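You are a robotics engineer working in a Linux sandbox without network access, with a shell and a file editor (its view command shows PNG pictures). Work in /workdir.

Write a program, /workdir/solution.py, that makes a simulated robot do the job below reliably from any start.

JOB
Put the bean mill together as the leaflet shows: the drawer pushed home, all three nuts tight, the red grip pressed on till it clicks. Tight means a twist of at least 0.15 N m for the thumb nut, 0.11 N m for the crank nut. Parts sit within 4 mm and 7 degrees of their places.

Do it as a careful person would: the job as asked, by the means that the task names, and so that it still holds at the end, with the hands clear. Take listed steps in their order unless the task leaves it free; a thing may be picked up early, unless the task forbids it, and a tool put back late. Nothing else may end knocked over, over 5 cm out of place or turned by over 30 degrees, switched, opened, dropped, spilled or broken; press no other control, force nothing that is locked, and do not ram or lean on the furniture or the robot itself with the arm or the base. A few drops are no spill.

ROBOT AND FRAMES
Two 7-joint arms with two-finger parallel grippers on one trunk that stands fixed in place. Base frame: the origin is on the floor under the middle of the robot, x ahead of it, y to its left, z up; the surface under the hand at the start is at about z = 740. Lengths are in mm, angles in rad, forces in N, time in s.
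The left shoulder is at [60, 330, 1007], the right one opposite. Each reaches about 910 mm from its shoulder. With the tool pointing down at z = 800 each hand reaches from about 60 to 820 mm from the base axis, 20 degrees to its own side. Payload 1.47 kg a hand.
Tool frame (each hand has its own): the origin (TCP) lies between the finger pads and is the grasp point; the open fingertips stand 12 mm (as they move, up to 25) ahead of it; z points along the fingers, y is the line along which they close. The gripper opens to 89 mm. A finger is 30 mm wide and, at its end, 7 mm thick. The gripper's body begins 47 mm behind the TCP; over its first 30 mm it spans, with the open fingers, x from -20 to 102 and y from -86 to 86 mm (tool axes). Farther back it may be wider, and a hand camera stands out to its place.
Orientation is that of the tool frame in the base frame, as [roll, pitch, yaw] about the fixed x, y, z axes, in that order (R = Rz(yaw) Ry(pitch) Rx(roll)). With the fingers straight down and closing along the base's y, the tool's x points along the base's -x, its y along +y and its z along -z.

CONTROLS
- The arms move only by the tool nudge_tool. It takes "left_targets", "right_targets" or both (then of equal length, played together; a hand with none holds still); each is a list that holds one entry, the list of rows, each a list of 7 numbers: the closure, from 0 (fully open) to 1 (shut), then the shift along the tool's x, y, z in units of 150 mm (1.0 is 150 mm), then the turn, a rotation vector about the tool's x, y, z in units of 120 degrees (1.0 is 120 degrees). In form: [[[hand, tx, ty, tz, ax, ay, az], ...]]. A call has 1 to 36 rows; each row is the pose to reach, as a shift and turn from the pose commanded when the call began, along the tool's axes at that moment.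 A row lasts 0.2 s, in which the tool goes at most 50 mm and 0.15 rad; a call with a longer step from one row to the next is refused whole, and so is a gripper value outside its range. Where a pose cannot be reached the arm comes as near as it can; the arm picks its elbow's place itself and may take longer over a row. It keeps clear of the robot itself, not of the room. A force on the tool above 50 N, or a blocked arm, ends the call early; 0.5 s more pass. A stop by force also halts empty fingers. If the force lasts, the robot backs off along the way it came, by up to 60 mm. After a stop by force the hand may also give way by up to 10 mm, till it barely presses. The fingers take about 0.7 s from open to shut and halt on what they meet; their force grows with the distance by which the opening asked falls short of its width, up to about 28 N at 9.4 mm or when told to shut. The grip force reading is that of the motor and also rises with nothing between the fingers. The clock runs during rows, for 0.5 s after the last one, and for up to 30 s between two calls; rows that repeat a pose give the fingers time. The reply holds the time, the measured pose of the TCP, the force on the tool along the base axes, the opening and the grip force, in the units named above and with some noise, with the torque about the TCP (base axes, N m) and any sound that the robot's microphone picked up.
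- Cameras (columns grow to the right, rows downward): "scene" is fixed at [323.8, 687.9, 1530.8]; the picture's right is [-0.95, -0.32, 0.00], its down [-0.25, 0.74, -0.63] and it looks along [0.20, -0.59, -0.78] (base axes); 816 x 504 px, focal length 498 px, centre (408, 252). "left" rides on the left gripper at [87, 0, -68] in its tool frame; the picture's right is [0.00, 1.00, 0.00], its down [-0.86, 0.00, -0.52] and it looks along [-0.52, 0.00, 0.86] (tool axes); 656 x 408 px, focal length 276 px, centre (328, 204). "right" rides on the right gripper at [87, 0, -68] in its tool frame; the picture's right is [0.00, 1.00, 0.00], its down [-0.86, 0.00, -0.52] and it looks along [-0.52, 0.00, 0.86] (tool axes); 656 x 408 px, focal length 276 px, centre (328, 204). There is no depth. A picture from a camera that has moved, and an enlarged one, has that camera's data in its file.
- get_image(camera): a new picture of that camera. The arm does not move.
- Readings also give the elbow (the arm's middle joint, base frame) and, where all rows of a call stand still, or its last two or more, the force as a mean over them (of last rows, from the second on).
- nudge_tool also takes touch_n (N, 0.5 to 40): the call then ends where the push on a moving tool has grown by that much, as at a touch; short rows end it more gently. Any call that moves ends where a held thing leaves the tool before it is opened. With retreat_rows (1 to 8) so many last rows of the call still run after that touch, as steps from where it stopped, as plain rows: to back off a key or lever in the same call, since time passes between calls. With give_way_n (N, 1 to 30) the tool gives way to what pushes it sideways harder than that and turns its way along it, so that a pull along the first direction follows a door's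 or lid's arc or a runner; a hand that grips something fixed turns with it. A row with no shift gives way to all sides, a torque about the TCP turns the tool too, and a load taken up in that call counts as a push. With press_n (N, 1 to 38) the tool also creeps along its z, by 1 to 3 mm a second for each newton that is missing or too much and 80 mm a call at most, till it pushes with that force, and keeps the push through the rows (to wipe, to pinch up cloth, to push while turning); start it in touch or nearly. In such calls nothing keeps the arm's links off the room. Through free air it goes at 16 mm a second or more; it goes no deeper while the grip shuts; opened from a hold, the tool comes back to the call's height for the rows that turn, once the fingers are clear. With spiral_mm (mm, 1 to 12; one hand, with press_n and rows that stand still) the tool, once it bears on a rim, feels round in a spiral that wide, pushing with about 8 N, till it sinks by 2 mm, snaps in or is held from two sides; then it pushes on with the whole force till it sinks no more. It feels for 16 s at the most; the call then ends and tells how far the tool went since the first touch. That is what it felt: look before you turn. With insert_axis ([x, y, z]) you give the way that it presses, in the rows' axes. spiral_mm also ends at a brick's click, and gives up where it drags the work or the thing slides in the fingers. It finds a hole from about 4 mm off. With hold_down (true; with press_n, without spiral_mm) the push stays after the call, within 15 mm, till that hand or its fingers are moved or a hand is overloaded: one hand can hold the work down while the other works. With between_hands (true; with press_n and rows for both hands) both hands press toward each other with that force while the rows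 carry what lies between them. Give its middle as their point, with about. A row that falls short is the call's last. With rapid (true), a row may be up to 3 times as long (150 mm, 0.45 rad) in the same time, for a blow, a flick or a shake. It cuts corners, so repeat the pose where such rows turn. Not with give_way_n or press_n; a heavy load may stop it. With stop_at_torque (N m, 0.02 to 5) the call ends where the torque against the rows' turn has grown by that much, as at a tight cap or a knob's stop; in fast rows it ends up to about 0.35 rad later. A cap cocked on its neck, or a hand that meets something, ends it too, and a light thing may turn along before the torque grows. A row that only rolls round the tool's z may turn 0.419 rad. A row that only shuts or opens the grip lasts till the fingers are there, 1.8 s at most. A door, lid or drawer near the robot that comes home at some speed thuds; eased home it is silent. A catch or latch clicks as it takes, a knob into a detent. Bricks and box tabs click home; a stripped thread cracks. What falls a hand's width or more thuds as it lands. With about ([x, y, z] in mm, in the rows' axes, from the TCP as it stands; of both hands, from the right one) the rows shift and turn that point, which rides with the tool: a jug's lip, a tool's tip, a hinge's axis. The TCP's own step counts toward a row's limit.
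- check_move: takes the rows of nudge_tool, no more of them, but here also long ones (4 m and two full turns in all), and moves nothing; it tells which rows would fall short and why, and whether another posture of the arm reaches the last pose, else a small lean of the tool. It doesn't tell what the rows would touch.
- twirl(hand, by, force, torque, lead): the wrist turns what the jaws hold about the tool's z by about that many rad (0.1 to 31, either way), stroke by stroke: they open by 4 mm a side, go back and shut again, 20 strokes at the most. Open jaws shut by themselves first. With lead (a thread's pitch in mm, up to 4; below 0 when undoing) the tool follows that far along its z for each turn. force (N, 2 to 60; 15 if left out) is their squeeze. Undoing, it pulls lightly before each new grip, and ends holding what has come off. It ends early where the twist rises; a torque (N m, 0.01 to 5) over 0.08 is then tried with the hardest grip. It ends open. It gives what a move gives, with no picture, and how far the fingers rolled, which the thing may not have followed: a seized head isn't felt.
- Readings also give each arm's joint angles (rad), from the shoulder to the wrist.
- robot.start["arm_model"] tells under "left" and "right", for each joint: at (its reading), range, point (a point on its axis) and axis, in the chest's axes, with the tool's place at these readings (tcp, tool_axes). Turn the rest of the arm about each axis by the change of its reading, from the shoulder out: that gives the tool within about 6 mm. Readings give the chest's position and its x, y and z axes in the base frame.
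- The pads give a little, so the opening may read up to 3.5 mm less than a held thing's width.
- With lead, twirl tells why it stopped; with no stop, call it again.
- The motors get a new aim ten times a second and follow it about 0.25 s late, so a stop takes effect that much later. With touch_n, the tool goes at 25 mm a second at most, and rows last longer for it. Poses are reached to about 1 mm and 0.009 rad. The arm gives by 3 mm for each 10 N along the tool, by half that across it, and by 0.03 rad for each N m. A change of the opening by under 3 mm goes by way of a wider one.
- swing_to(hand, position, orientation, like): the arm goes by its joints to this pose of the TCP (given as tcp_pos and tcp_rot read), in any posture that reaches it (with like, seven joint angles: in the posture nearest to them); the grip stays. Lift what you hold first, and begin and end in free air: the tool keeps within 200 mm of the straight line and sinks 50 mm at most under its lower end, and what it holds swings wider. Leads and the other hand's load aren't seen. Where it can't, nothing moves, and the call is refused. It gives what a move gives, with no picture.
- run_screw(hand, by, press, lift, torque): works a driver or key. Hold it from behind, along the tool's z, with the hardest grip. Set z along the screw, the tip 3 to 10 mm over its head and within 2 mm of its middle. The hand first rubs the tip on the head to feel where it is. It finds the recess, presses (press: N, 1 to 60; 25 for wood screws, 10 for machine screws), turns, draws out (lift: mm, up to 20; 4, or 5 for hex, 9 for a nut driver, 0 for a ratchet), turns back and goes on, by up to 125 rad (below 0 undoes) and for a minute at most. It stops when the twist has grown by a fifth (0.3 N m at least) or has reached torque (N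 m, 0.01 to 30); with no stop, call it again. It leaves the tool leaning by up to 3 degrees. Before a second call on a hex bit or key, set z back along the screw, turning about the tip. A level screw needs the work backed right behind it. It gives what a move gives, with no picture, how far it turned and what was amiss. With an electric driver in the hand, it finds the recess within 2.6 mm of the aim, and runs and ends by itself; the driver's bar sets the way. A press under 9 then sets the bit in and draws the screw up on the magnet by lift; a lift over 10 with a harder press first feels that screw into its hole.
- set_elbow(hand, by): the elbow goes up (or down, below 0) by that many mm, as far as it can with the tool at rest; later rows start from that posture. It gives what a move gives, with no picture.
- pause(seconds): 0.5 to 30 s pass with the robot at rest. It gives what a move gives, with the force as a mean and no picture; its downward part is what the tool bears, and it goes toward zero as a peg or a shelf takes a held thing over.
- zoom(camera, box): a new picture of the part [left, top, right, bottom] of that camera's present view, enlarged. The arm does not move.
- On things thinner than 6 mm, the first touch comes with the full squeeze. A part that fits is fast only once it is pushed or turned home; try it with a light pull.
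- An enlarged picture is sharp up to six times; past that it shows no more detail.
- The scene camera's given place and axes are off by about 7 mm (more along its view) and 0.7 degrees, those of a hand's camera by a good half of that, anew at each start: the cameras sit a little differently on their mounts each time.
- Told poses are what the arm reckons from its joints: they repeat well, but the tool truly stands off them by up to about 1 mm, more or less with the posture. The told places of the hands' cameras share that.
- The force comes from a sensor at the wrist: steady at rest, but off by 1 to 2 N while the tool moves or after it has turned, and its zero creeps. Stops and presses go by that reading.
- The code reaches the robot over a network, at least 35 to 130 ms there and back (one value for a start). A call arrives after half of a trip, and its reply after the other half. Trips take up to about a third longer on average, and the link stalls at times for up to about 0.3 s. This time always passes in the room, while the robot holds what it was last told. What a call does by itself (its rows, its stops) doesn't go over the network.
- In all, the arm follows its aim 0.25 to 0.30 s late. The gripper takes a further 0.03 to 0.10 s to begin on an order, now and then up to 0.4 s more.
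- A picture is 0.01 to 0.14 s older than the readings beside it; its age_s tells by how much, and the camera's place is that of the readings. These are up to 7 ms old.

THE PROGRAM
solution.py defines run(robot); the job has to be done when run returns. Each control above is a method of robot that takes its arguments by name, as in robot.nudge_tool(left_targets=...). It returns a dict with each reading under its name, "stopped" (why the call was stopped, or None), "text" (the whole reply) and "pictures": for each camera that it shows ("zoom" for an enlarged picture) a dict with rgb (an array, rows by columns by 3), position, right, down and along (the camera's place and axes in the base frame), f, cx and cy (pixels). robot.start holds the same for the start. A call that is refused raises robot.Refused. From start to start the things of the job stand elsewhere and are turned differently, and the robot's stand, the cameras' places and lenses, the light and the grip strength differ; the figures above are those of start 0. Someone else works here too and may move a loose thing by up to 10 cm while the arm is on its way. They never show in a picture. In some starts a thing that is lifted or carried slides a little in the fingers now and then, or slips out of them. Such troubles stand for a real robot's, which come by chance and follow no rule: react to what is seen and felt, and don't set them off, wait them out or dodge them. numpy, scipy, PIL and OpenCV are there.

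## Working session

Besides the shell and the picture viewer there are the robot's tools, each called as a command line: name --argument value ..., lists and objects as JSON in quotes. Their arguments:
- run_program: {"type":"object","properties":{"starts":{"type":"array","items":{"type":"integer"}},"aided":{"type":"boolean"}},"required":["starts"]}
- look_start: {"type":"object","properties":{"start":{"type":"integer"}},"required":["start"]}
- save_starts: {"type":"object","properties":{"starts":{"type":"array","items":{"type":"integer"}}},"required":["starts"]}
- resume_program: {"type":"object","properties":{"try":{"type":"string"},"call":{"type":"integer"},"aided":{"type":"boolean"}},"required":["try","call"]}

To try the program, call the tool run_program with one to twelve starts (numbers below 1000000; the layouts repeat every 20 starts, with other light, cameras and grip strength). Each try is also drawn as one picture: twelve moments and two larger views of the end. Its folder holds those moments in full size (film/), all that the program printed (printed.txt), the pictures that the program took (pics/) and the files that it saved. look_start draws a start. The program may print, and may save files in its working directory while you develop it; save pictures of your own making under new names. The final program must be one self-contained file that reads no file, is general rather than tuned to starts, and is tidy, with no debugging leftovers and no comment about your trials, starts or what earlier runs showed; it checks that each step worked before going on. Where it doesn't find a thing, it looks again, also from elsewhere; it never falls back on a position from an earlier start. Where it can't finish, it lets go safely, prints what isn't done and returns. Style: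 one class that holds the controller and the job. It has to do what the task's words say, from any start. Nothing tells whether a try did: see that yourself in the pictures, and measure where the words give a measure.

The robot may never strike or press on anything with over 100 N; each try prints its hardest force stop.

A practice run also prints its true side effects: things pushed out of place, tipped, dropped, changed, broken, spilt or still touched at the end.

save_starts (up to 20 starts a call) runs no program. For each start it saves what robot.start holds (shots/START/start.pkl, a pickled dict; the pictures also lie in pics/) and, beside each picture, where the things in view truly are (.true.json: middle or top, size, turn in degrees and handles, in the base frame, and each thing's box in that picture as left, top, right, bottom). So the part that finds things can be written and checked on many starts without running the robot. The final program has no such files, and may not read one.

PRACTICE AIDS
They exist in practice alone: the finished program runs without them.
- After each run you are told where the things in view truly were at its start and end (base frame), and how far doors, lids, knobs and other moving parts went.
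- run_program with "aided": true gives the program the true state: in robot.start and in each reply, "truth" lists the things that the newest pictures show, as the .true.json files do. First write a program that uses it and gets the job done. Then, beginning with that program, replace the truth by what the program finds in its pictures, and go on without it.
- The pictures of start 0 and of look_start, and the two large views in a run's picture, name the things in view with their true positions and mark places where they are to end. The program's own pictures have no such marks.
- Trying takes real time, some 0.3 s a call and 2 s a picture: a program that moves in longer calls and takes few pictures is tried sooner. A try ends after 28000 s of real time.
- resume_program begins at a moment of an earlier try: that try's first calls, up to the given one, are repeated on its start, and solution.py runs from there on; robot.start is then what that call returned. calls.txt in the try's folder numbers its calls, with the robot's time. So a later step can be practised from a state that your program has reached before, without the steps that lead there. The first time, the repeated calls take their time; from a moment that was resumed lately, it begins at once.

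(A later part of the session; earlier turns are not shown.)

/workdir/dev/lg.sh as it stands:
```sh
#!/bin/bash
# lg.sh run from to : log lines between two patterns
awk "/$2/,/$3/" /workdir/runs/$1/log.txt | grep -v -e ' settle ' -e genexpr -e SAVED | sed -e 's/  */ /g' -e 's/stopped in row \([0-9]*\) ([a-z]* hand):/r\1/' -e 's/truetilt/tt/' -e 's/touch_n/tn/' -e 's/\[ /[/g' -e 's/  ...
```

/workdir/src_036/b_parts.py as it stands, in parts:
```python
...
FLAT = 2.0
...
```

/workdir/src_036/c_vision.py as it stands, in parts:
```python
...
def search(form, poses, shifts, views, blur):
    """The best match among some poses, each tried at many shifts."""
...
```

run_program --starts '[119,121,122,124,125,126,127,128,129,130,131,132]'

```text
start 119: the program ran to its end; ended at 1343 s after 403 calls; force stops 0; side effects: none; picture: runs/036_start119/film.png
truly, at the start (base frame, mm): mill stand middle [554.0, 101.0, 823.0], turned -85.0 degrees; meal drawer middle [428.0, 92.0, 756.0], turned -176.0 degrees; bearing bush middle [703.0, 129.0, 750.0], turned -46.0 degrees; mill spindle middle [591.0, -43.0, 817.0], turned -73.0 degrees; cone burr middle [542.0, 237.0, 754.0], turned 158.0 degrees; ring burr middle [442.0, 303.0, 753.0], turned 81.0 degrees; feed auger middle [683.0, 280.0, 756.0], turned -124.0 degrees; bean hopper middle [859.0, 356.0, 769.0], turned -132.0 degrees; bearing bridge middle [466.0, -119.0, 755.0], turned 84.0 degrees; mill crank middle [683.0, -70.0, 752.0], turned -90.0 degrees; thumb nut middle [569.0, -236.0, 747.0], turned 35.0 degrees; thumb nut middle [631.0, -276.0, 747.0], turned 30.0 degrees; crank nut middle [526.0, -172.0, 748.0], turned 179.0 degrees; crank grip middle [750.0, -281.0, 757.0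], turned 148.0 degrees; spindle block middle [598.0, -66.0, 752.0], turned -73.0 degrees; chilli dish middle [453.0, 490.0, 750.0], turned 90.0 degrees
truly, at the end (base frame, mm): mill stand middle [554.0, 101.0, 823.0], turned -85.0 degrees; meal drawer middle [549.0, 100.0, 771.0], turned -85.0 degrees; bearing bush middle [564.0, 101.0, 800.0], turned -34.0 degrees; mill spindle middle [564.0, 101.0, 865.0], turned -86.0 degrees; cone burr middle [564.0, 101.0, 825.0], turned -172.0 degrees; ring burr middle [564.0, 102.0, 815.0], turned 96.0 degrees; feed auger middle [564.0, 101.0, 855.0], turned -173.0 degrees; bean hopper middle [564.0, 102.0, 851.0], turned -100.0 degrees; bearing bridge middle [564.0, 101.0, 895.0], turned 96.0 degrees; mill crank middle [568.0, 64.0, 924.0], turned -85.0 degrees; thumb nut middle [557.0, 169.0, 898.0], turned 96.0 degrees; thumb nut middle [570.0, 34.0, 897.0], turned -53.0 degrees; crank nut middle [564.0, 101.0, 932.0], turned -154.0 degrees; crank grip middle [572.0, 25.0, 935.0], turned -177.0 degrees; chilli dish middle [453.0, 490.0, 750.0], turned 90.0 degrees; sauce pot lid middle [453.0, 564.0, 745.0], turned 90.0 degrees
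t401 k11 Trouble: the bridge is not where it was.
t1343 k22 The bean mill is assembled.

start 121: the program ran to its end; ended at 1559 s after 460 calls; force stops 0; side effects: none; picture: runs/036_start121/film.png
truly, at the start (base frame, mm): mill stand middle [539.0, 118.0, 823.0], turned -83.0 degrees; meal drawer middle [600.0, 310.0, 756.0], turned 5.0 degrees; bearing bush middle [560.0, -81.0, 750.0], turned 7.0 degrees; mill spindle middle [644.0, -92.0, 817.0], turned -83.0 degrees; cone burr middle [374.0, 292.0, 754.0], turned 60.0 degrees; ring burr middle [490.0, 286.0, 753.0], turned 124.0 degrees; feed auger middle [650.0, 183.0, 756.0], turned 173.0 degrees; bean hopper middle [699.0, 438.0, 769.0], turned -168.0 degrees; bearing bridge middle [516.0, -22.0, 755.0], turned -180.0 degrees; mill crank middle [516.0, -191.0, 752.0], turned -57.0 degrees; thumb nut middle [682.0, 49.0, 747.0], turned -146.0 degrees; thumb nut middle [384.0, 176.0, 747.0], turned -125.0 degrees; crank nut middle [422.0, 66.0, 748.0], turned -68.0 degrees; crank grip middle [410.0, -234.0, 757.0], turned -55.0 degrees; spindle block middle [647.0, -116.0, 752.0], turned -83.0 degrees; chilli dish middle [403.0, 540.0, 750.0], turned 90.0 degrees
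truly, at the end (base frame, mm): mill stand middle [539.0, 118.0, 823.0], turned -83.0 degrees; meal drawer middle [533.0, 117.0, 771.0], turned -83.0 degrees; bearing bush middle [549.0, 119.0, 801.0], turned 4.0 degrees; mill spindle middle [549.0, 119.0, 865.0], turned -85.0 degrees; cone burr middle [549.0, 119.0, 825.0], turned 10.0 degrees; ring burr middle [549.0, 119.0, 815.0], turned 98.0 degrees; feed auger middle [549.0, 119.0, 855.0], turned 100.0 degrees; bean hopper middle [550.0, 119.0, 851.0], turned 151.0 degrees; bearing bridge middle [549.0, 119.0, 895.0], turned 97.0 degrees; mill crank middle [554.0, 82.0, 924.0], turned -83.0 degrees; thumb nut middle [557.0, 52.0, 897.0], turned 127.0 degrees; thumb nut middle [541.0, 187.0, 898.0], turned -58.0 degrees; crank nut middle [549.0, 118.0, 932.0], turned -45.0 degrees; crank grip middle [559.0, 43.0, 934.0], turned -17.0 degrees; chilli dish middle [403.0, 540.0, 750.0], turned 90.0 degrees; sauce pot lid middle [403.0, 614.0, 745.0], turned 90.0 degrees
t205 k5 Trouble: the bush slipped out of the fingers.
t1559 k22 The bean mill is assembled.

start 122: the program ran to its end; ended at 1595 s after 542 calls; force stops 0; side effects: none; picture: runs/036_start122/film.png
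truly, at the start (base frame, mm): mill stand middle [456.0, 96.0, 823.0], turned -1.0 degrees; meal drawer middle [273.0, 52.0, 756.0], turned 175.0 degrees; bearing bush middle [590.0, -232.0, 750.0], turned -70.0 degrees; mill spindle middle [548.0, -156.0, 817.0], turned -90.0 degrees; cone burr middle [319.0, 191.0, 754.0], turned 97.0 degrees; ring burr middle [417.0, 273.0, 753.0], turned -8.0 degrees; feed auger middle [725.0, 208.0, 756.0], turned 71.0 degrees; bean hopper middle [551.0, 296.0, 769.0], turned -83.0 degrees; bearing bridge middle [402.0, -38.0, 755.0], turned 170.0 degrees; mill crank middle [408.0, -194.0, 752.0], turned 35.0 degrees; thumb nut middle [533.0, -59.0, 747.0], turned 50.0 degrees; thumb nut middle [276.0, -37.0, 747.0], turned 57.0 degrees; crank nut middle [284.0, -188.0, 748.0], turned -176.0 degrees; crank grip middle [269.0, -137.0, 757.0], turned -10.0 degrees; spindle block middle [548.0, -180.0, 752.0], turned -90.0 degrees; mill leaflet middle [718.0, -80.0, 873.0], turned -90.0 degrees
truly, at the end (base frame, mm): mill stand middle [456.0, 96.0, 823.0], turned -1.0 degrees; meal drawer middle [456.0, 91.0, 771.0], turned -1.0 degrees; bearing bush middle [456.0, 107.0, 800.0], turned -169.0 degrees; mill spindle middle [456.0, 107.0, 865.0], turned -90.0 degrees; cone burr middle [456.0, 107.0, 825.0], turned 94.0 degrees; ring burr middle [456.0, 106.0, 815.0], turned -2.0 degrees; feed auger middle [456.0, 107.0, 855.0], turned 94.0 degrees; bean hopper middle [457.0, 106.0, 851.0], turned -14.0 degrees; bearing bridge middle [457.0, 106.0, 895.0], turned -1.0 degrees; mill crank middle [494.0, 107.0, 924.0], turned 0.0 degrees; thumb nut middle [388.0, 108.0, 898.0], turned 164.0 degrees; thumb nut middle [524.0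, 105.0, 897.0], turned -11.0 degrees; crank nut middle [457.0, 107.0, 933.0], turned -112.0 degrees; crank grip middle [533.0, 108.0, 934.0], turned 34.0 degrees; chilli dish middle [303.0, 440.0, 750.0], turned 90.0 degrees; sauce pot lid middle [303.0, 514.0, 745.0], turned 90.0 degrees
t417 k6 Trouble: the ring burr does not go down to its place.
t1595 k22 The bean mill is assembled.

start 124: the program ran to its end; ended at 1288 s after 403 calls; force stops 0; side effects: none; picture: runs/036_start124/film.png
truly, at the start (base frame, mm): mill stand middle [477.0, 104.0, 823.0], turned 161.0 degrees; meal drawer middle [305.0, 229.0, 756.0], turned 156.0 degrees; bearing bush middle [285.0, -227.0, 750.0], turned -135.0 degrees; mill spindle middle [569.0, -31.0, 817.0], turned -89.0 degrees; cone burr middle [421.0, 231.0, 754.0], turned -66.0 degrees; ring burr middle [401.0, 357.0, 753.0], turned -61.0 degrees; feed auger middle [493.0, -39.0, 756.0], turned 41.0 degrees; bean hopper middle [534.0, 421.0, 769.0], turned 71.0 degrees; bearing bridge middle [283.0, 44.0, 755.0], turned -107.0 degrees; mill crank middle [306.0, -141.0, 752.0], turned -143.0 degrees; thumb nut middle [442.0, -226.0, 747.0], turned -90.0 degrees; thumb nut middle [395.0, -269.0, 747.0], turned 33.0 degrees; crank nut middle [372.0, -62.0, 748.0], turned 37.0 degrees; crank grip middle [434.0, -60.0, 757.0], turned -157.0 degrees; mill leaflet middle [726.0, 50.0, 873.0], turned -88.0 degrees; spindle block middle [569.0, -55.0, 752.0], turned -89.0 degrees
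truly, at the end (base frame, mm): mill stand middle [477.0, 104.0, 823.0], turned 161.0 degrees; meal drawer middle [479.0, 109.0, 771.0], turned 161.0 degrees; mill spindle middle [474.0, 94.0, 865.0], turned -108.0 degrees; cone burr middle [474.0, 94.0, 825.0], turned -104.0 degrees; ring burr middle [473.0, 94.0, 815.0], turned -19.0 degrees; feed auger middle [474.0, 94.0, 855.0], turned -14.0 degrees; bean hopper middle [473.0, 95.0, 851.0], turned -100.0 degrees; bearing bridge middle [474.0, 94.0, 895.0], turned -19.0 degrees; mill crank middle [438.0, 106.0, 924.0], turned 162.0 degrees; thumb nut middle [409.0, 117.0, 897.0], turned -180.0 degrees; crank nut middle [473.0, 94.0, 932.0], turned -47.0 degrees; crank grip middle [401.0, 118.0, 935.0], turned -115.0 degrees; parcel tin middle [418.0, 630.0, 758.0], turned -91.0 degrees; tin cover middle [538.0, 630.0, 747.0], turned -88.0 degrees
t1288 k22 The bean mill is assembled.

start 125: the program ran to its end; ended at 1630 s after 558 calls; force stops 0; side effects: none; picture: runs/036_start125/film.png
truly, at the start (base frame, mm): mill stand middle [494.0, -56.0, 823.0], turned -92.0 degrees; meal drawer middle [377.0, 201.0, 756.0], turned 102.0 degrees; bearing bush middle [630.0, 76.0, 750.0], turned 166.0 degrees; mill spindle middle [633.0, -206.0, 817.0], turned -93.0 degrees; cone burr middle [356.0, 86.0, 754.0], turned 22.0 degrees; ring burr middle [564.0, 93.0, 753.0], turned -161.0 degrees; feed auger middle [357.0, -60.0, 756.0], turned 56.0 degrees; bean hopper middle [600.0, 248.0, 769.0], turned -51.0 degrees; bearing bridge middle [376.0, -185.0, 755.0], turned -97.0 degrees; mill crank middle [513.0, -311.0, 752.0], turned -145.0 degrees; thumb nut middle [398.0,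 -390.0, 747.0], turned -65.0 degrees; thumb nut middle [510.0, -230.0, 747.0], turned -125.0 degrees; crank nut middle [495.0, -177.0, 748.0], turned -89.0 degrees; crank grip middle [467.0, -383.0, 757.0], turned 174.0 degrees; mill leaflet middle [777.0, -50.0, 873.0], turned -90.0 degrees; spindle block middle [632.0, -230.0, 752.0], turned -93.0 degrees
truly, at the end (base frame, mm): mill stand middle [494.0, -55.0, 823.0], turned -92.0 degrees; meal drawer middle [488.0, -55.0, 771.0], turned -92.0 degrees; bearing bush middle [503.0, -56.0, 800.0], turned 155.0 degrees; mill spindle middle [504.0, -56.0, 865.0], turned 1.0 degrees; ring burr middle [504.0, -56.0, 815.0], turned 88.0 degrees; bean hopper middle [503.0, -57.0, 851.0], turned -67.0 degrees; bearing bridge middle [504.0, -56.0, 895.0], turned -93.0 degrees; mill crank middle [505.0, -93.0, 924.0], turned -89.0 degrees; thumb nut middle [501.0, -124.0, 897.0], turned 158.0 degrees; crank nut middle [504.0, -57.0, 933.0], turned 143.0 degrees; crank grip middle [506.0, -133.0, 934.0], turned -171.0 degrees; chilli dish middle [353.0, 390.0, 750.0], turned 90.0 degrees; sauce pot lid middle [353.0, 464.0, 745.0], turned 90.0 degrees; sauce pot lid middle [353.0, 540.0, 745.0], turned 90.0 degrees; parcel tin middle [468.0, 480.0, 758.0], turned -91.0 degrees; sauce pot middle [353.0, 618.0, 751.0], turned 90.0 degrees
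t442 k6 Trouble: the ring burr does not go down to its place.
t1630 k22 The bean mill is assembled.

start 126: the program ran to its end; ended at 1315 s after 438 calls; force stops 0; side effects: none; picture: runs/036_start126/film.png
truly, at the start (base frame, mm): mill stand middle [594.0, 73.0, 823.0], turned 95.0 degrees; meal drawer middle [495.0, 388.0, 756.0], turned -73.0 degrees; bearing bush middle [485.0, 33.0, 750.0], turned -110.0 degrees; mill spindle middle [624.0, -97.0, 817.0], turned -82.0 degrees; cone burr middle [481.0, 194.0, 754.0], turned -21.0 degrees; ring burr middle [468.0, 102.0, 753.0], turned 97.0 degrees; feed auger middle [394.0, 41.0, 756.0], turned -175.0 degrees; bean hopper middle [760.0, 316.0, 769.0], turned 137.0 degrees; bearing bridge middle [413.0, -89.0, 755.0], turned 81.0 degrees; mill crank middle [421.0, -240.0, 752.0], turned -147.0 degrees; thumb nut middle [567.0, -311.0, 747.0], turned 174.0 degrees; thumb nut middle [403.0, -340.0, 747.0], turned -153.0 degrees; crank nut middle [477.0, -110.0, 748.0], turned -60.0 degrees; crank grip middle [508.0, -291.0, 757.0], turned -153.0 degrees; spindle block middle [627.0, -121.0, 752.0], turned -82.0 degrees; chilli dish middle [403.0, 490.0, 750.0], turned 90.0 degrees
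truly, at the end (base frame, mm): mill stand middle [569.0, 77.0, 823.0], turned 96.0 degrees; meal drawer middle [575.0, 78.0, 771.0], turned 96.0 degrees; bearing bush middle [559.0, 75.0, 800.0], turned -174.0 degrees; mill spindle middle [559.0, 76.0, 865.0], turned 97.0 degrees; cone burr middle [559.0, 75.0, 825.0], turned -168.0 degrees; ring burr middle [559.0, 76.0, 815.0], turned 96.0 degrees; feed auger middle [559.0, 76.0, 855.0], turned 11.0 degrees; bean hopper middle [560.0, 77.0, 851.0], turned 99.0 degrees; bearing bridge middle [559.0, 76.0, 895.0], turned 96.0 degrees; mill crank middle [554.0, 113.0, 923.0], turned 97.0 degrees; thumb nut middle [566.0, 8.0, 898.0], turned -47.0 degrees; thumb nut middle [553.0, 143.0, 897.0], turned -111.0 degrees; crank nut middle [559.0, 77.0, 933.0], turned 156.0 degrees; crank grip middle [549.0, 152.0, 934.0], turned -145.0 degrees; chilli dish middle [403.0, 490.0, 750.0], turned 90.0 degrees; sauce pot lid middle [403.0, 564.0, 745.0], turned 90.0 degrees
t1315 k22 The bean mill is assembled.

start 127: the program ran to its end; ended at 1285 s after 401 calls; force stops 0; side effects: none; picture: runs/036_start127/film.png
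truly, at the start (base frame, mm): mill stand middle [403.0, 50.0, 823.0], turned -90.0 degrees; meal drawer middle [261.0, 315.0, 756.0], turned 57.0 degrees; bearing bush middle [509.0, 147.0, 750.0], turned 140.0 degrees; mill spindle middle [464.0, -127.0, 817.0], turned -70.0 degrees; cone burr middle [345.0, 212.0, 754.0], turned 58.0 degrees; ring burr middle [380.0, 334.0, 753.0], turned -135.0 degrees; feed auger middle [281.0, 171.0, 756.0], turned -79.0 degrees; bean hopper middle [496.0, 236.0, 769.0], turned -105.0 degrees; bearing bridge middle [252.0, 16.0, 755.0], turned -39.0 degrees; mill crank middle [316.0, -246.0, 752.0], turned 61.0 degrees; thumb nut middle [527.0, 18.0, 747.0], turned 168.0 degrees; thumb nut middle [432.0, -313.0, 747.0], turned -178.0 degrees; crank nut middle [300.0, -138.0, 748.0], turned -73.0 degrees; crank grip middle [250.0, -202.0, 757.0], turned -71.0 degrees; spindle block middle [473.0, -149.0, 752.0], turned -70.0 degrees; mill leaflet middle [668.0, 31.0, 873.0], turned -90.0 degrees
truly, at the end (base frame, mm): mill stand middle [403.0, 50.0, 823.0], turned -90.0 degrees; meal drawer middle [397.0, 50.0, 771.0], turned -90.0 degrees; bearing bush middle [413.0, 51.0, 800.0], turned -177.0 degrees; mill spindle middle [413.0, 50.0, 865.0], turned 92.0 degrees; cone burr middle [413.0, 51.0, 825.0], turned 95.0 degrees; ring burr middle [413.0, 50.0, 815.0], turned 90.0 degrees; feed auger middle [413.0, 50.0, 855.0], turned 4.0 degrees; bean hopper middle [413.0, 51.0, 851.0], turned -160.0 degrees; bearing bridge middle [413.0, 50.0, 895.0], turned -91.0 degrees; mill crank middle [416.0, 12.0, 923.0], turned -87.0 degrees; thumb nut middle [413.0, -18.0, 897.0], turned 69.0 degrees; thumb nut middle [413.0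, 118.0, 898.0], turned -59.0 degrees; crank nut middle [413.0, 49.0, 933.0], turned 100.0 degrees; crank grip middle [418.0, -27.0, 934.0], turned -23.0 degrees; chilli dish middle [253.0, 490.0, 750.0], turned 90.0 degrees; parcel tin middle [368.0, 580.0, 758.0], turned -91.0 degrees
t1285 k22 The bean mill is assembled.

start 128: the program ran to its end; ended at 1393 s after 448 calls; force stops 0; side effects: none; picture: runs/036_start128/film.png
truly, at the start (base frame, mm): mill stand middle [413.0, 16.0, 823.0], turned 81.0 degrees; meal drawer middle [368.0, 166.0, 756.0], turned 99.0 degrees; bearing bush middle [285.0, -15.0, 750.0], turned -152.0 degrees; mill spindle middle [557.0, -74.0, 817.0], turned -97.0 degrees; cone burr middle [413.0, 304.0, 754.0], turned -146.0 degrees; ring burr middle [485.0, 331.0, 753.0], turned -6.0 degrees; feed auger middle [496.0, 226.0, 756.0], turned 39.0 degrees; bean hopper middle [598.0, 345.0, 769.0], turned 107.0 degrees; bearing bridge middle [355.0, -173.0, 755.0], turned 173.0 degrees; mill crank middle [697.0, -216.0, 752.0], turned -26.0 degrees; thumb nut middle [431.0, -262.0, 747.0], turned -125.0 degrees; thumb nut middle [333.0, -322.0, 747.0], turned -85.0 degrees; crank nut middle [281.0, -97.0, 748.0], turned -123.0 degrees; crank grip middle [554.0, 17.0, 757.0], turned -77.0 degrees; mill leaflet middle [727.0, 50.0, 873.0], turned -90.0 degrees; spindle block middle [554.0, -97.0, 752.0], turned -97.0 degrees
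truly, at the end (base frame, mm): mill stand middle [410.0, 15.0, 823.0], turned 80.0 degrees; meal drawer middle [416.0, 14.0, 771.0], turned 80.0 degrees; mill spindle middle [400.0, 17.0, 865.0], turned -7.0 degrees; cone burr middle [400.0, 17.0, 825.0], turned -93.0 degrees; ring burr middle [401.0, 17.0, 815.0], turned -100.0 degrees; feed auger middle [400.0, 17.0, 855.0], turned 87.0 degrees; bean hopper middle [401.0, 16.0, 851.0], turned 165.0 degrees; bearing bridge middle [401.0, 17.0, 895.0], turned -101.0 degrees; mill crank middle [404.0, 54.0, 924.0], turned 84.0 degrees; thumb nut middle [413.0, 84.0, 897.0], turned 158.0 degrees; thumb nut middle [388.0, -50.0, 898.0], turned 41.0 degrees; crank nut middle [400.0, 18.0, 933.0], turned 59.0 degrees; crank grip middle [408.0, 93.0, 934.0], turned -53.0 degrees; chilli dish middle [303.0, 490.0, 750.0], turned 90.0 degrees; sauce pot lid middle [303.0, 564.0, 745.0], turned 90.0 degrees; parcel tin middle [418.0, 580.0, 758.0], turned -91.0 degrees
t1393 k22 The bean mill is assembled.

start 129: the program ran to its end; ended at 1362 s after 418 calls; force stops 0; side effects: none; picture: runs/036_start129/film.png
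truly, at the start (base frame, mm): mill stand middle [424.0, 91.0, 823.0], turned 87.0 degrees; meal drawer middle [284.0, -79.0, 756.0], turned 72.0 degrees; bearing bush middle [355.0, -236.0, 750.0], turned 17.0 degrees; mill spindle middle [433.0, -58.0, 817.0], turned -89.0 degrees; cone burr middle [243.0, 300.0, 754.0], turned -170.0 degrees; ring burr middle [436.0, 270.0, 753.0], turned 85.0 degrees; feed auger middle [560.0, 375.0, 756.0], turned 67.0 degrees; bean hopper middle [257.0, 401.0, 769.0], turned -93.0 degrees; bearing bridge middle [307.0, 114.0, 755.0], turned -105.0 degrees; mill crank middle [463.0, -220.0, 752.0], turned 135.0 degrees; thumb nut middle [382.0, -183.0, 747.0], turned -8.0 degrees; thumb nut middle [225.0, 31.0, 747.0], turned -174.0 degrees; crank nut middle [274.0, -275.0, 748.0], turned 23.0 degrees; crank grip middle [304.0, -186.0, 757.0], turned 0.0 degrees; spindle block middle [433.0, -82.0, 752.0], turned -89.0 degrees; mill leaflet middle [678.0, 84.0, 873.0], turned -89.0 degrees
truly, at the end (base frame, mm): mill stand middle [424.0, 91.0, 823.0], turned 87.0 degrees; meal drawer middle [429.0, 91.0, 771.0], turned 87.0 degrees; bearing bush middle [414.0, 91.0, 800.0], turned 67.0 degrees; mill spindle middle [414.0, 91.0, 865.0], turned 91.0 degrees; ring burr middle [414.0, 92.0, 815.0], turned 88.0 degrees; feed auger middle [414.0, 91.0, 855.0], turned -176.0 degrees; bean hopper middle [414.0, 92.0, 851.0], turned 30.0 degrees; bearing bridge middle [414.0, 92.0, 895.0], turned 87.0 degrees; mill crank middle [413.0, 128.0, 924.0], turned 91.0 degrees; thumb nut middle [417.0, 159.0, 897.0], turned -32.0 degrees; thumb nut middle [410.0, 24.0, 898.0], turned -108.0 degrees; crank nut middle [414.0, 92.0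, 932.0], turned 34.0 degrees; crank grip middle [412.0, 167.0, 935.0], turned 75.0 degrees; chilli dish middle [253.0, 540.0, 750.0], turned 90.0 degrees; parcel tin middle [368.0, 630.0, 758.0], turned -91.0 degrees; sauce pot lid middle [253.0, 614.0, 745.0], turned 90.0 degrees
t1362 k22 The bean mill is assembled.

start 130: the program ran to its end; ended at 1506 s after 478 calls; force stops 0; side effects: none; picture: runs/036_start130/film.png
truly, at the start (base frame, mm): mill stand middle [505.0, 105.0, 823.0], turned -90.0 degrees; meal drawer middle [372.0, 259.0, 756.0], turned -27.0 degrees; bearing bush middle [437.0, -14.0, 750.0], turned 118.0 degrees; mill spindle middle [500.0, -106.0, 817.0], turned -99.0 degrees; cone burr middle [639.0, 186.0, 754.0], turned 178.0 degrees; ring burr middle [392.0, 432.0, 753.0], turned -12.0 degrees; feed auger middle [505.0, 299.0, 756.0], turned -123.0 degrees; bean hopper middle [567.0, 432.0, 769.0], turned -75.0 degrees; bearing bridge middle [352.0, -73.0, 755.0], turned -95.0 degrees; mill crank middle [357.0, 57.0, 752.0], turned 180.0 degrees; thumb nut middle [599.0, -29.0, 747.0], turned -49.0 degrees; thumb nut middle [598.0, -224.0, 747.0], turned -159.0 degrees; crank nut middle [401.0, -113.0, 748.0], turned 30.0 degrees; crank grip middle [607.0, 33.0, 757.0], turned 142.0 degrees; spindle block middle [496.0, -130.0, 752.0], turned -99.0 degrees
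truly, at the end (base frame, mm): mill stand middle [505.0, 104.0, 823.0], turned -90.0 degrees; meal drawer middle [500.0, 104.0, 771.0], turned -91.0 degrees; bearing bush middle [515.0, 105.0, 800.0], turned -170.0 degrees; mill spindle middle [516.0, 104.0, 865.0], turned 178.0 degrees; cone burr middle [516.0, 105.0, 825.0], turned 92.0 degrees; ring burr middle [515.0, 105.0, 815.0], turned -90.0 degrees; feed auger middle [516.0, 104.0, 855.0], turned 92.0 degrees; bean hopper middle [515.0, 106.0, 851.0], turned -1.0 degrees; bearing bridge middle [516.0, 104.0, 895.0], turned -90.0 degrees; mill crank middle [516.0, 67.0, 924.0], turned -91.0 degrees; thumb nut middle [516.0, 172.0, 898.0], turned 40.0 degrees; thumb nut middle [515.0, 36.0, 897.0], turned 128.0 degrees; crank nut middle [516.0, 103.0, 932.0], turned -104.0 degrees; crank grip middle [515.0, 28.0, 934.0], turned 126.0 degrees; chilli dish middle [353.0, 540.0, 750.0], turned 90.0 degrees; sauce pot lid middle [353.0, 614.0, 745.0], turned 90.0 degrees
t905 k17 Trouble: the crank slipped out of the fingers.
t1034 k18 Trouble: the crank nut slipped out of the fingers.
t1506 k22 The bean mill is assembled.

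start 131: the program ran to its end; ended at 1899 s after 619 calls; force stops 0; side effects: mill grip is still touched; picture: runs/036_start131/film.png
truly, at the start (base frame, mm): mill stand middle [567.0, 46.0, 823.0], turned -89.0 degrees; meal drawer middle [419.0, 354.0, 756.0], turned -55.0 degrees; bearing bush middle [556.0, -85.0, 750.0], turned -47.0 degrees; mill spindle middle [651.0, -151.0, 817.0], turned -101.0 degrees; cone burr middle [535.0, 379.0, 754.0], turned 66.0 degrees; ring burr middle [514.0, 238.0, 753.0], turned 41.0 degrees; feed auger middle [676.0, 170.0, 756.0], turned 124.0 degrees; bean hopper middle [702.0, 370.0, 769.0], turned 89.0 degrees; bearing bridge middle [427.0, 94.0, 755.0], turned -101.0 degrees; mill crank middle [541.0, -277.0, 752.0], turned -74.0 degrees; thumb nut middle [446.0, -293.0, 747.0], turned 49.0 degrees; thumb nut middle [375.0, -48.0, 747.0], turned 86.0 degrees; crank nut middle [436.0, -69.0, 748.0], turned -75.0 degrees; crank grip middle [469.0, -145.0, 757.0], turned 89.0 degrees; spindle block middle [646.0, -175.0, 752.0], turned -101.0 degrees; chilli dish middle [403.0, 490.0, 750.0], turned 90.0 degrees
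truly, at the end (base frame, mm): mill stand middle [566.0, 46.0, 823.0], turned -89.0 degrees; meal drawer middle [560.0, 46.0, 771.0], turned -89.0 degrees; bearing bush middle [577.0, 46.0, 800.0], turned -115.0 degrees; mill spindle middle [577.0, 46.0, 865.0], turned -89.0 degrees; cone burr middle [577.0, 46.0, 825.0], turned 5.0 degrees; ring burr middle [576.0, 46.0, 815.0], turned 91.0 degrees; feed auger middle [577.0, 46.0, 855.0], turned 5.0 degrees; bean hopper middle [577.0, 45.0, 851.0], turned 87.0 degrees; bearing bridge middle [577.0, 45.0, 895.0], turned -89.0 degrees; mill crank middle [578.0, 8.0, 924.0], turned -89.0 degrees; thumb nut middle [575.0, 114.0, 898.0], turned 160.0 degrees; thumb nut middle [577.0, -22.0, 897.0], turned 21.0 degrees; crank nut middle [577.0, 45.0, 932.0], turned -101.0 degrees; crank grip middle [445.0, -84.0, 842.0], turned -81.0 degrees; spindle block middle [645.0, -175.0, 752.0], turned -101.0 degrees; chilli dish middle [403.0, 490.0, 750.0], turned 90.0 degrees
t597 k12 Trouble: the thumb nut slipped out of the fingers.
t1591 k20 Trouble: the grip slipped out of the fingers.
t1750 k20 Trouble: the grip slipped out of the fingers.
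t1834 k20 Trouble: the right hand did not get where it was sent.
t1843 k20 Trouble: the right hand did not get where it was sent.
t1847 k20 Trouble: the right hand did not get where it was sent.
t1859 k20 Trouble: the right hand did not get where it was sent.
t1868 k21 Trouble: the right hand did not get where it was sent.
t1872 k21 Trouble: the right hand did not get where it was sent.
t1882 k21 Trouble: the right hand did not get where it was sent.
t1892 k21 Trouble: the right hand did not get where it was sent.
t1895 k21 Trouble: the right hand did not get where it was sent.
t1898 k21 Trouble: the right hand did not get where it was sent.
t1898 k22 Not done: press on the grip

start 132: the program ran to its end; ended at 1337 s after 408 calls; force stops 0; side effects: none; picture: runs/036_start132/film.png
truly, at the start (base frame, mm): mill stand middle [449.0, 53.0, 823.0], turned -83.0 degrees; meal drawer middle [392.0, 282.0, 756.0], turned -167.0 degrees; bearing bush middle [313.0, -30.0, 750.0], turned 151.0 degrees; mill spindle middle [536.0, -122.0, 817.0], turned -86.0 degrees; cone burr middle [537.0, 291.0, 754.0], turned 146.0 degrees; ring burr middle [582.0, 59.0, 753.0], turned -90.0 degrees; feed auger middle [370.0, 382.0, 756.0], turned -46.0 degrees; bean hopper middle [637.0, 389.0, 769.0], turned 103.0 degrees; bearing bridge middle [350.0, -265.0, 755.0], turned -59.0 degrees; mill crank middle [390.0, -116.0, 752.0], turned 6.0 degrees; thumb nut middle [543.0, -256.0, 747.0], turned 10.0 degrees; thumb nut middle [462.0, -262.0, 747.0], turned -62.0 degrees; crank nut middle [637.0, -215.0, 748.0], turned 46.0 degrees; crank grip middle [261.0, -77.0, 757.0], turned 96.0 degrees; spindle block middle [537.0, -146.0, 752.0],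 turned -86.0 degrees; mill leaflet middle [727.0, 50.0, 873.0], turned -90.0 degrees
truly, at the end (base frame, mm): mill stand middle [448.0, 53.0, 823.0], turned -83.0 degrees; meal drawer middle [443.0, 52.0, 771.0], turned -83.0 degrees; bearing bush middle [458.0, 55.0, 800.0], turned 134.0 degrees; mill spindle middle [458.0, 54.0, 865.0], turned -171.0 degrees; cone burr middle [458.0, 55.0, 825.0], turned 13.0 degrees; ring burr middle [458.0, 55.0, 815.0], turned -82.0 degrees; feed auger middle [458.0, 54.0, 855.0], turned -167.0 degrees; bean hopper middle [458.0, 55.0, 851.0], turned 89.0 degrees; bearing bridge middle [458.0, 54.0, 895.0], turned 98.0 degrees; mill crank middle [464.0, 18.0, 924.0], turned -81.0 degrees; thumb nut middle [449.0, 122.0, 898.0], turned 83.0 degrees; thumb nut middle [467.0, -13.0, 897.0], turned -111.0 degrees; crank nut middle [458.0, 54.0, 932.0], turned -76.0 degrees; crank grip middle [470.0, -21.0, 935.0], turned 90.0 degrees; chilli dish middle [303.0, 490.0, 750.0], turned 90.0 degrees; parcel tin middle [418.0, 580.0, 758.0], turned -91.0 degrees
t1337 k22 The bean mill is assembled.
```

```bash
cd /workdir
dev/lg.sh 036_start131 'grip slipped' 'STEP 21' 190 | grep -v -E "^ #[0-9]+ t[0-9]+ travel . .[0-9.]+ [-0-9.]+ 108[0-9]" | head -90
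```

```text
!! Trouble: the grip slipped out of the fingers. 
 #521 t1592 open_to r [469.1 -143.3 807.8] w9.9 F[-0.1 0.1 -0.5] 
 #522 t1593 free_hands r [469.3 -143.9 817.4] w9.9 F[-0.1 0. -0.3] 
 examine grip pics..158 guess [472.2 -113.8 752.7] yaw 31.7 lean 90.0 -> 0.64 [472.4 -114.3 752.9] yaw 32.8 lean 90.0
 found grip [472.4 -114.3 752.7] yaw 32.8 lean 90.0
 #536 t1643 travel l [576. 44.1 1014.6] w89.0 F[0.1 0.4 0.] J[0.4 0.4 0.2 1.4 -0.1 1.4 -0.2] e1256 
 fit stand in measure_stand pics [159] ok 0.64 moved [-0.2 0.1 0.] [0. 0. -0.] -> [576.9 44.8 741.] yaw -89.0 lean 0.0
 fit crank in measure_crank pics [160] ok 0.41 moved [-0.1 0.1 0.] [0. 0. 0.] -> [577. 45.5 911.6] yaw -88.7 lean 0.0
 plan grip 1.3s None
 plan grip 1.3s None
 plan grip 1.3s None
 plan grip 1.5s right cost 7.7 tilt 1.30 goal [445.5 -2.9 753.9] yaw 32.8 lean 18.4
 #539 t1658 travel l [352.6 441.3 1079.9] w88.3 F[-0.4 0.1 -0.2] J[-0. -0.6 -0.2 2.2 -0.1 1.5 -0.2] e1279 
 #540 t1663 travel r [499.8 -121.2 826.6] w38.4 F[-0.1 -0.1 0.] J[0.5 0.5 -0.2 1.8 0.3 1.2 -0.4] e1244 
 fit grip in measure_part pics [161] ok 0.57 moved [-2.8 -1.6 0.] [-0. -0. 1.2] -> [469.6 -115.9 752.7] yaw 34.0 lean 90.0
 #542 t1664 close_on r [493. -116.1 804.] w38.4 F[0.3 -0.3 0.1] 
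 #543 t1666 close_on r [489.3 -110.3 776.3] w38.4 F[-0.1 0. 0.1] tn=6 
 #544 t1667 open_to r [489.2 -110.3 776.4] w25.0 F[0. -0.1 0.1] 
 #545 t1669 pick_up r [489. -111. 807.2] w25.0 F[-0.1 0.1 -0.4] tn=14 
 #546 t1673 travel r [434.9 -17.6 809.8] w25.0 F[-0.4 0.8 -1.1] J[0.8 0.2 -0.1 2.5 2.8 0.6 -2.8] e1285 
 fit grip in set_aside pics [162] same 0.55 moved [-1.1 -0.2 -0.4] [0. 0. -0.] -> [444.3 -3.7 783.6] yaw 32.8 lean 18.4
 #548 t1676 hover r [436.3 -16.4 804.6] w25.0 F[0.1 0.8 -0.4] 
 #552 t1681 set_aside r [435.9 -17.3 787.7] w25.0 F[-0.1 -0.2 -0.1] tn=5 
 #553 t1682 set_aside r [436.1 -16.2 786.7] w23.7 F[0.3 -0.1 -0.1] tn=4 r4 TOUCH 
 #554 t1683 open_to r [435.4 -16.5 786.8] w33.6 F[0.2 -0.1 -0.1] 
 #555 t1685 let_go r [438.3 -19.8 841.1] w33.6 F[0.1 -0.6 -0.4] 
 forget grip
 #556 t1690 travel r [352.6 -440.9 1078.7] w33.6 F[0.3 -0.3 0.3] J[-0.2 -0.6 -0.1 2.2 -0. 1.5 -0.3] e1283 
 fit stand in look_around pics [163, 164, 165] ok 0.66 moved [3.9 4.1 0.] [0. 0. -0.4] -> [580.8 48.8 741.] yaw -89.4 lean 0.0
 examine grip pics..168 guess [447.6 -30.3 752.7] yaw -152.2 lean 90.0 -> 0.61 [447.4 -30. 752.8] yaw -151.8 lean 90.0
 found grip [447.4 -30. 752.7] yaw -151.8 lean 90.0
 plan grip 1.5s right cost 2.4 tilt 0.86 goal [408.9 -0.6 751.7] yaw 28.2 lean 4.1
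 #569 t1740 travel r [419.2 -44.3 825.5] w39.0 F[0.2 -0.2 -0.1] J[-1.4 -0.3 2.1 2.8 -0.1 -0.5 0.4] e1278 
 fit grip in measure_part pics [169] ok 0.68 moved [-3.5 -2.5 0.] [-0. -0. -0.7] -> [443.9 -32.5 752.7] yaw -152.5 lean 90.0
 #571 t1742 close_on r [417.2 -47.4 799.7] w39.0 F[-0.1 0.2 -0.1] 
 #572 t1744 close_on r [416.4 -46.1 774.3] w39.0 F[-0.1 -0.2 -0.3] tn=6 
 #573 t1745 open_to r [416.4 -45.9 774.2] w24.3 F[-0.1 0. 0.] 
 #574 t1747 pick_up r [415.6 -46.4 804.5] w24.3 F[0. 0.1 -0.5] tn=14 
 forget grip
 #575 t1750 travel r [409.2 -37.1 806.1] w0.0 F[0.1 0.1 0.1] J[-1.3 -0.6 2. 2.8 -0.3 -0.6 0.] e1244 r12 the held thing left the tool 
!! Trouble: the grip slipped out of the fingers. 
 #576 t1751 open_to r [409.3 -37.2 806.2] w9.9 F[0.1 0.1 -0.3] 
 #577 t1752 free_hands r [409.1 -37.4 815.8] w9.9 F[0.1 0.2 -0.1] 
 examine grip pics..175 guess [447.1 -26.1 752.7] yaw -135.9 lean 90.0 -> 0.62 [446.8 -26.1 752.9] yaw -134.9 lean 90.0
 found grip [446.8 -26.1 752.7] yaw -134.9 lean 90.0
 #591 t1809 travel l [580.4 47.4 1013.8] w89.0 F[0.1 0.7 -0.4] J[0.4 0.4 0.2 1.4 -0.1 1.4 -0.2] e1254 
 fit stand in measure_stand pics [176] ok 0.56 moved [-3.9 -3.7 0.] [0. 0. 0.4] -> [576.9 45.1 741.] yaw -89.0 lean 0.0
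 fit crank in measure_crank pics [177] ok 0.42 moved [0.1 -0.4 -0.] [0. 0. 0.1] -> [577.1 45.4 911.6] yaw -88.6 lean 0.0
 plan grip 1.3s right cost 2.4 tilt 0.86 goal [429.1 -19.2 751.7] yaw -44.9 lean 4.1
 #594 t1819 travel l [350.4 441. 1078.] w88.3 F[0. 0. -0.5] J[-0.1 -0.6 -0.2 2.2 -0.1 1.5 -0.2] e1279 
 #595 t1824 travel r [424.5 -48.4 823.8] w38.7 F[0.2 0.1 0.4] J[2.7 -0.4 -1.9 2.7 0.5 -0.6 -0.8] e1265 
 fit grip in measure_part pics [178] ok 0.68 moved [-4.9 -1.2 0.] [-0. 0. 1.1] -> [441.9 -27.3 752.7] yaw -133.8 lean 90.0
 #597 t1826 close_on r [420.6 -49.7 800.6] w38.7 F[0.1 0.2 0.] 
 #598 t1828 close_on r [420.8 -48.9 773.8] w38.7 F[0. 0.2 0.3] tn=6 
 #599 t1829 open_to r [421. -49. 773.7] w25.0 F[0.2 0.1 0.1] 
 #600 t1831 pick_up r [420.8 -50.1 803.5] w25.0 F[-0.1 -0.1 -0.4] tn=14 
 #601 t1834 travel r [419.2 -31.1 808.9] w25.0 F[0. 0.1 0.] J[3.1 -1.4 -1.7 2.2 1.2 -1.7 -2.6] e1057 
!! Trouble: the right hand did not get where it was sent. 
 #602 t1835 free_hands r [419.7 -31.2 819.] w25.0 F[0.4 0.2 0.1] 
 plan grip 0.0s None
 plan grip 0.0s None
 plan grip 0.0s None
 plan grip 0.0s right cost 1.2 tilt 0.86 goal [446.8 -89.1 763.6] yaw -180.0 lean 90.0
 #603 t1843 travel r [437.2 -85.2 866.5] w25.0 F[-0.1 -0.3 -0.4] J[2.5 -1.5 -1.3 2.2 1.6 -1.3 -3.1] e1041 
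!! Trouble: the right hand did not get where it was sent. 
 #604 t1844 free_hands r [437.2 -85.8 876.8] w25.0 F[-0.2 0. -0.1] 
 plan grip 0.0s None
 plan grip 0.0s None
 plan grip 0.0s None
 plan grip 0.1s right cost 0.5 tilt 0.86 goal [425.8 -24.9 751.9] yaw -41.8 lean 5.4
 #605 t1847 travel r [432.4 -69.7 865.3] w25.0 F[0. -0.2 0.4] J[2.6 -1.1 -1.5 2.2 1.6 -1.2 -3.1] e1144 
!! Trouble: the right hand did not get where it was sent. 
 #606 t1849 free_hands r [430.9 -69.8 875.1] w25.0 F[0.2 -0.3 -0.2] 
 plan grip 0.0s None
 plan grip 0.0s None
 plan grip 0.0s None
 plan grip 0.1s right cost 2.9 tilt 0.86 goal [463.8 13.9 763.6] yaw -90.0 lean 90.0
 #607 t1859 travel r [433.2 -28.1 870.4] w25.0 F[0.1 0.3 0.] J[3.1 -1.3 -1.6 2.1 1.4 -1.6 -2.2] e1093 
!! Trouble: the right hand did not get where it was sent. 
=== STEP 21 withdraw real 3589
```

```bash
cd /workdir && for d in runs/036_*; do echo -n "${d#runs/036_start} "; grep -h "in leave_nut" $d/log.txt | sed -e 's/  */ /g' -e 's/\[ /[/g' -e 's/ \]/]/g' | python3 -c "
import sys,re
print(' '.join('%s:%s(%s)'%(m[1][0],m[3],m[2]) for m in (re.search(r'fit (\S+).*\] (?:ok|FAILED) (\S+) .*-> \[\S+ \S+ (\S+)\]',l) for l in sys.stdin)),end=' | ')"; grep -h " twirl " $d/log.txt | python3 -c "
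import sys,re
print(' '.join('%s/%.0f%s'%(m[1][1:],float(m[3]),'T' if 'twist' in m[2] else '') for m in (re.search(r'torque=(\S+)(.*)fingers rolled: (\S+)',l) for l in sys.stdin)))"; done
```

```text
119 t:890.7(0.38) t:890.1(0.35) t:890.6(0.37) c:924.(0.30) c:924.3(0.32) | .24/18 .24/16 .24/2 .24/19 .24/16 .24/5T .24/1T .176/18 .176/19 .176/1T .176/6
121 t:890.4(0.41) t:890.2(0.41) t:890.4(0.44) c:924.4(0.36) c:924.3(0.39) c:924.3(0.39) | .24/18 .24/16 .24/2 .24/19 .24/16 .24/7T .24/13 .24/0T .176/18 .176/19 .176/1T .176/6 .176/1
122 t:890.2(0.43) t:890.(0.42) t:890.4(0.43) c:924.5(0.39) c:924.5(0.41) c:924.4(0.40) | .24/19 .24/16 .24/1 .24/19 .24/16 .24/4T .24/1T .176/18 .176/19 .176/0T .176/5 .176/1
124 t:889.4(0.42) t:888.9(0.41) t:889.4(0.43) c:923.3(0.41) c:923.2(0.40) c:923.1(0.43) | .24/19 .24/15 .24/2 .24/19 .24/16 .24/5T .24/1T .176/19 .176/18 .176/5T .176/2 .176/1
125 t:889.5(0.30) t:888.6(0.44) t:889.1(0.32) c:921.8(0.32) c:922.6(0.38) c:923.(0.37) | .24/19 .24/16 .24/1 .24/19 .24/16 .24/4T .24/1T .176/18 .176/18T .176/4 .176/2
126 t:889.9(0.42) t:889.2(0.45) t:889.6(0.41) c:924.(0.37) c:923.4(0.38) c:923.5(0.37) c:923.8(0.38) | .24/18 .24/17 .24/18 .24/19 .24/2T .24/1T .176/18 .176/18T .176/3 .176/1 .176/0
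127 t:890.6(0.46) t:890.3(0.37) t:890.5(0.44) c:924.6(0.41) c:924.4(0.40) c:924.3(0.41) | .24/18 .24/16 .24/2 .24/18 .24/16 .24/5T .24/1T .176/18 .176/19 .176/4T .176/1 .176/0
128 t:889.8(0.47) t:890.1(0.45) t:889.6(0.44) c:924.6(0.37) c:924.2(0.35) c:924.4(0.35) | .24/19 .24/15 .24/1 .24/18 .24/16 .24/5T .24/1T .176/18 .176/16 .176/3T .176/4 .176/2
129 t:889.8(0.44) t:889.5(0.47) t:889.5(0.43) c:923.9(0.40) c:923.6(0.39) c:923.8(0.43) | .24/18 .24/16 .24/2 .24/18 .24/16 .24/5T .24/1T .176/19 .176/19 .176/4T .176/4 .176/1
130 t:889.5(0.42) t:888.7(0.37) t:889.4(0.44) c:923.3(0.36) c:923.2(0.40) c:923.1(0.39) | .24/18 .24/15 .24/2 .24/18 .24/15 .24/5T .24/1T .176/18 .176/19 .176/2T .176/6 .176/1
131 t:890.1(0.44) t:889.6(0.44) t:890.(0.45) c:923.9(0.37) c:923.8(0.39) c:923.9(0.37) | .24/18 .24/16 .24/2 .24/19 .24/16 .24/5T .24/1T .176/18 .176/18T .176/6 .176/1
132 t:890.7(0.45) t:890.6(0.31) t:890.4(0.43) c:925.(0.40) c:924.6(0.41) c:924.4(0.40) | .24/18 .24/16 .24/2 .24/19 .24/16 .24/5T .24/2T .176/19 .176/19 .176/0T .176/6 .176/2
```

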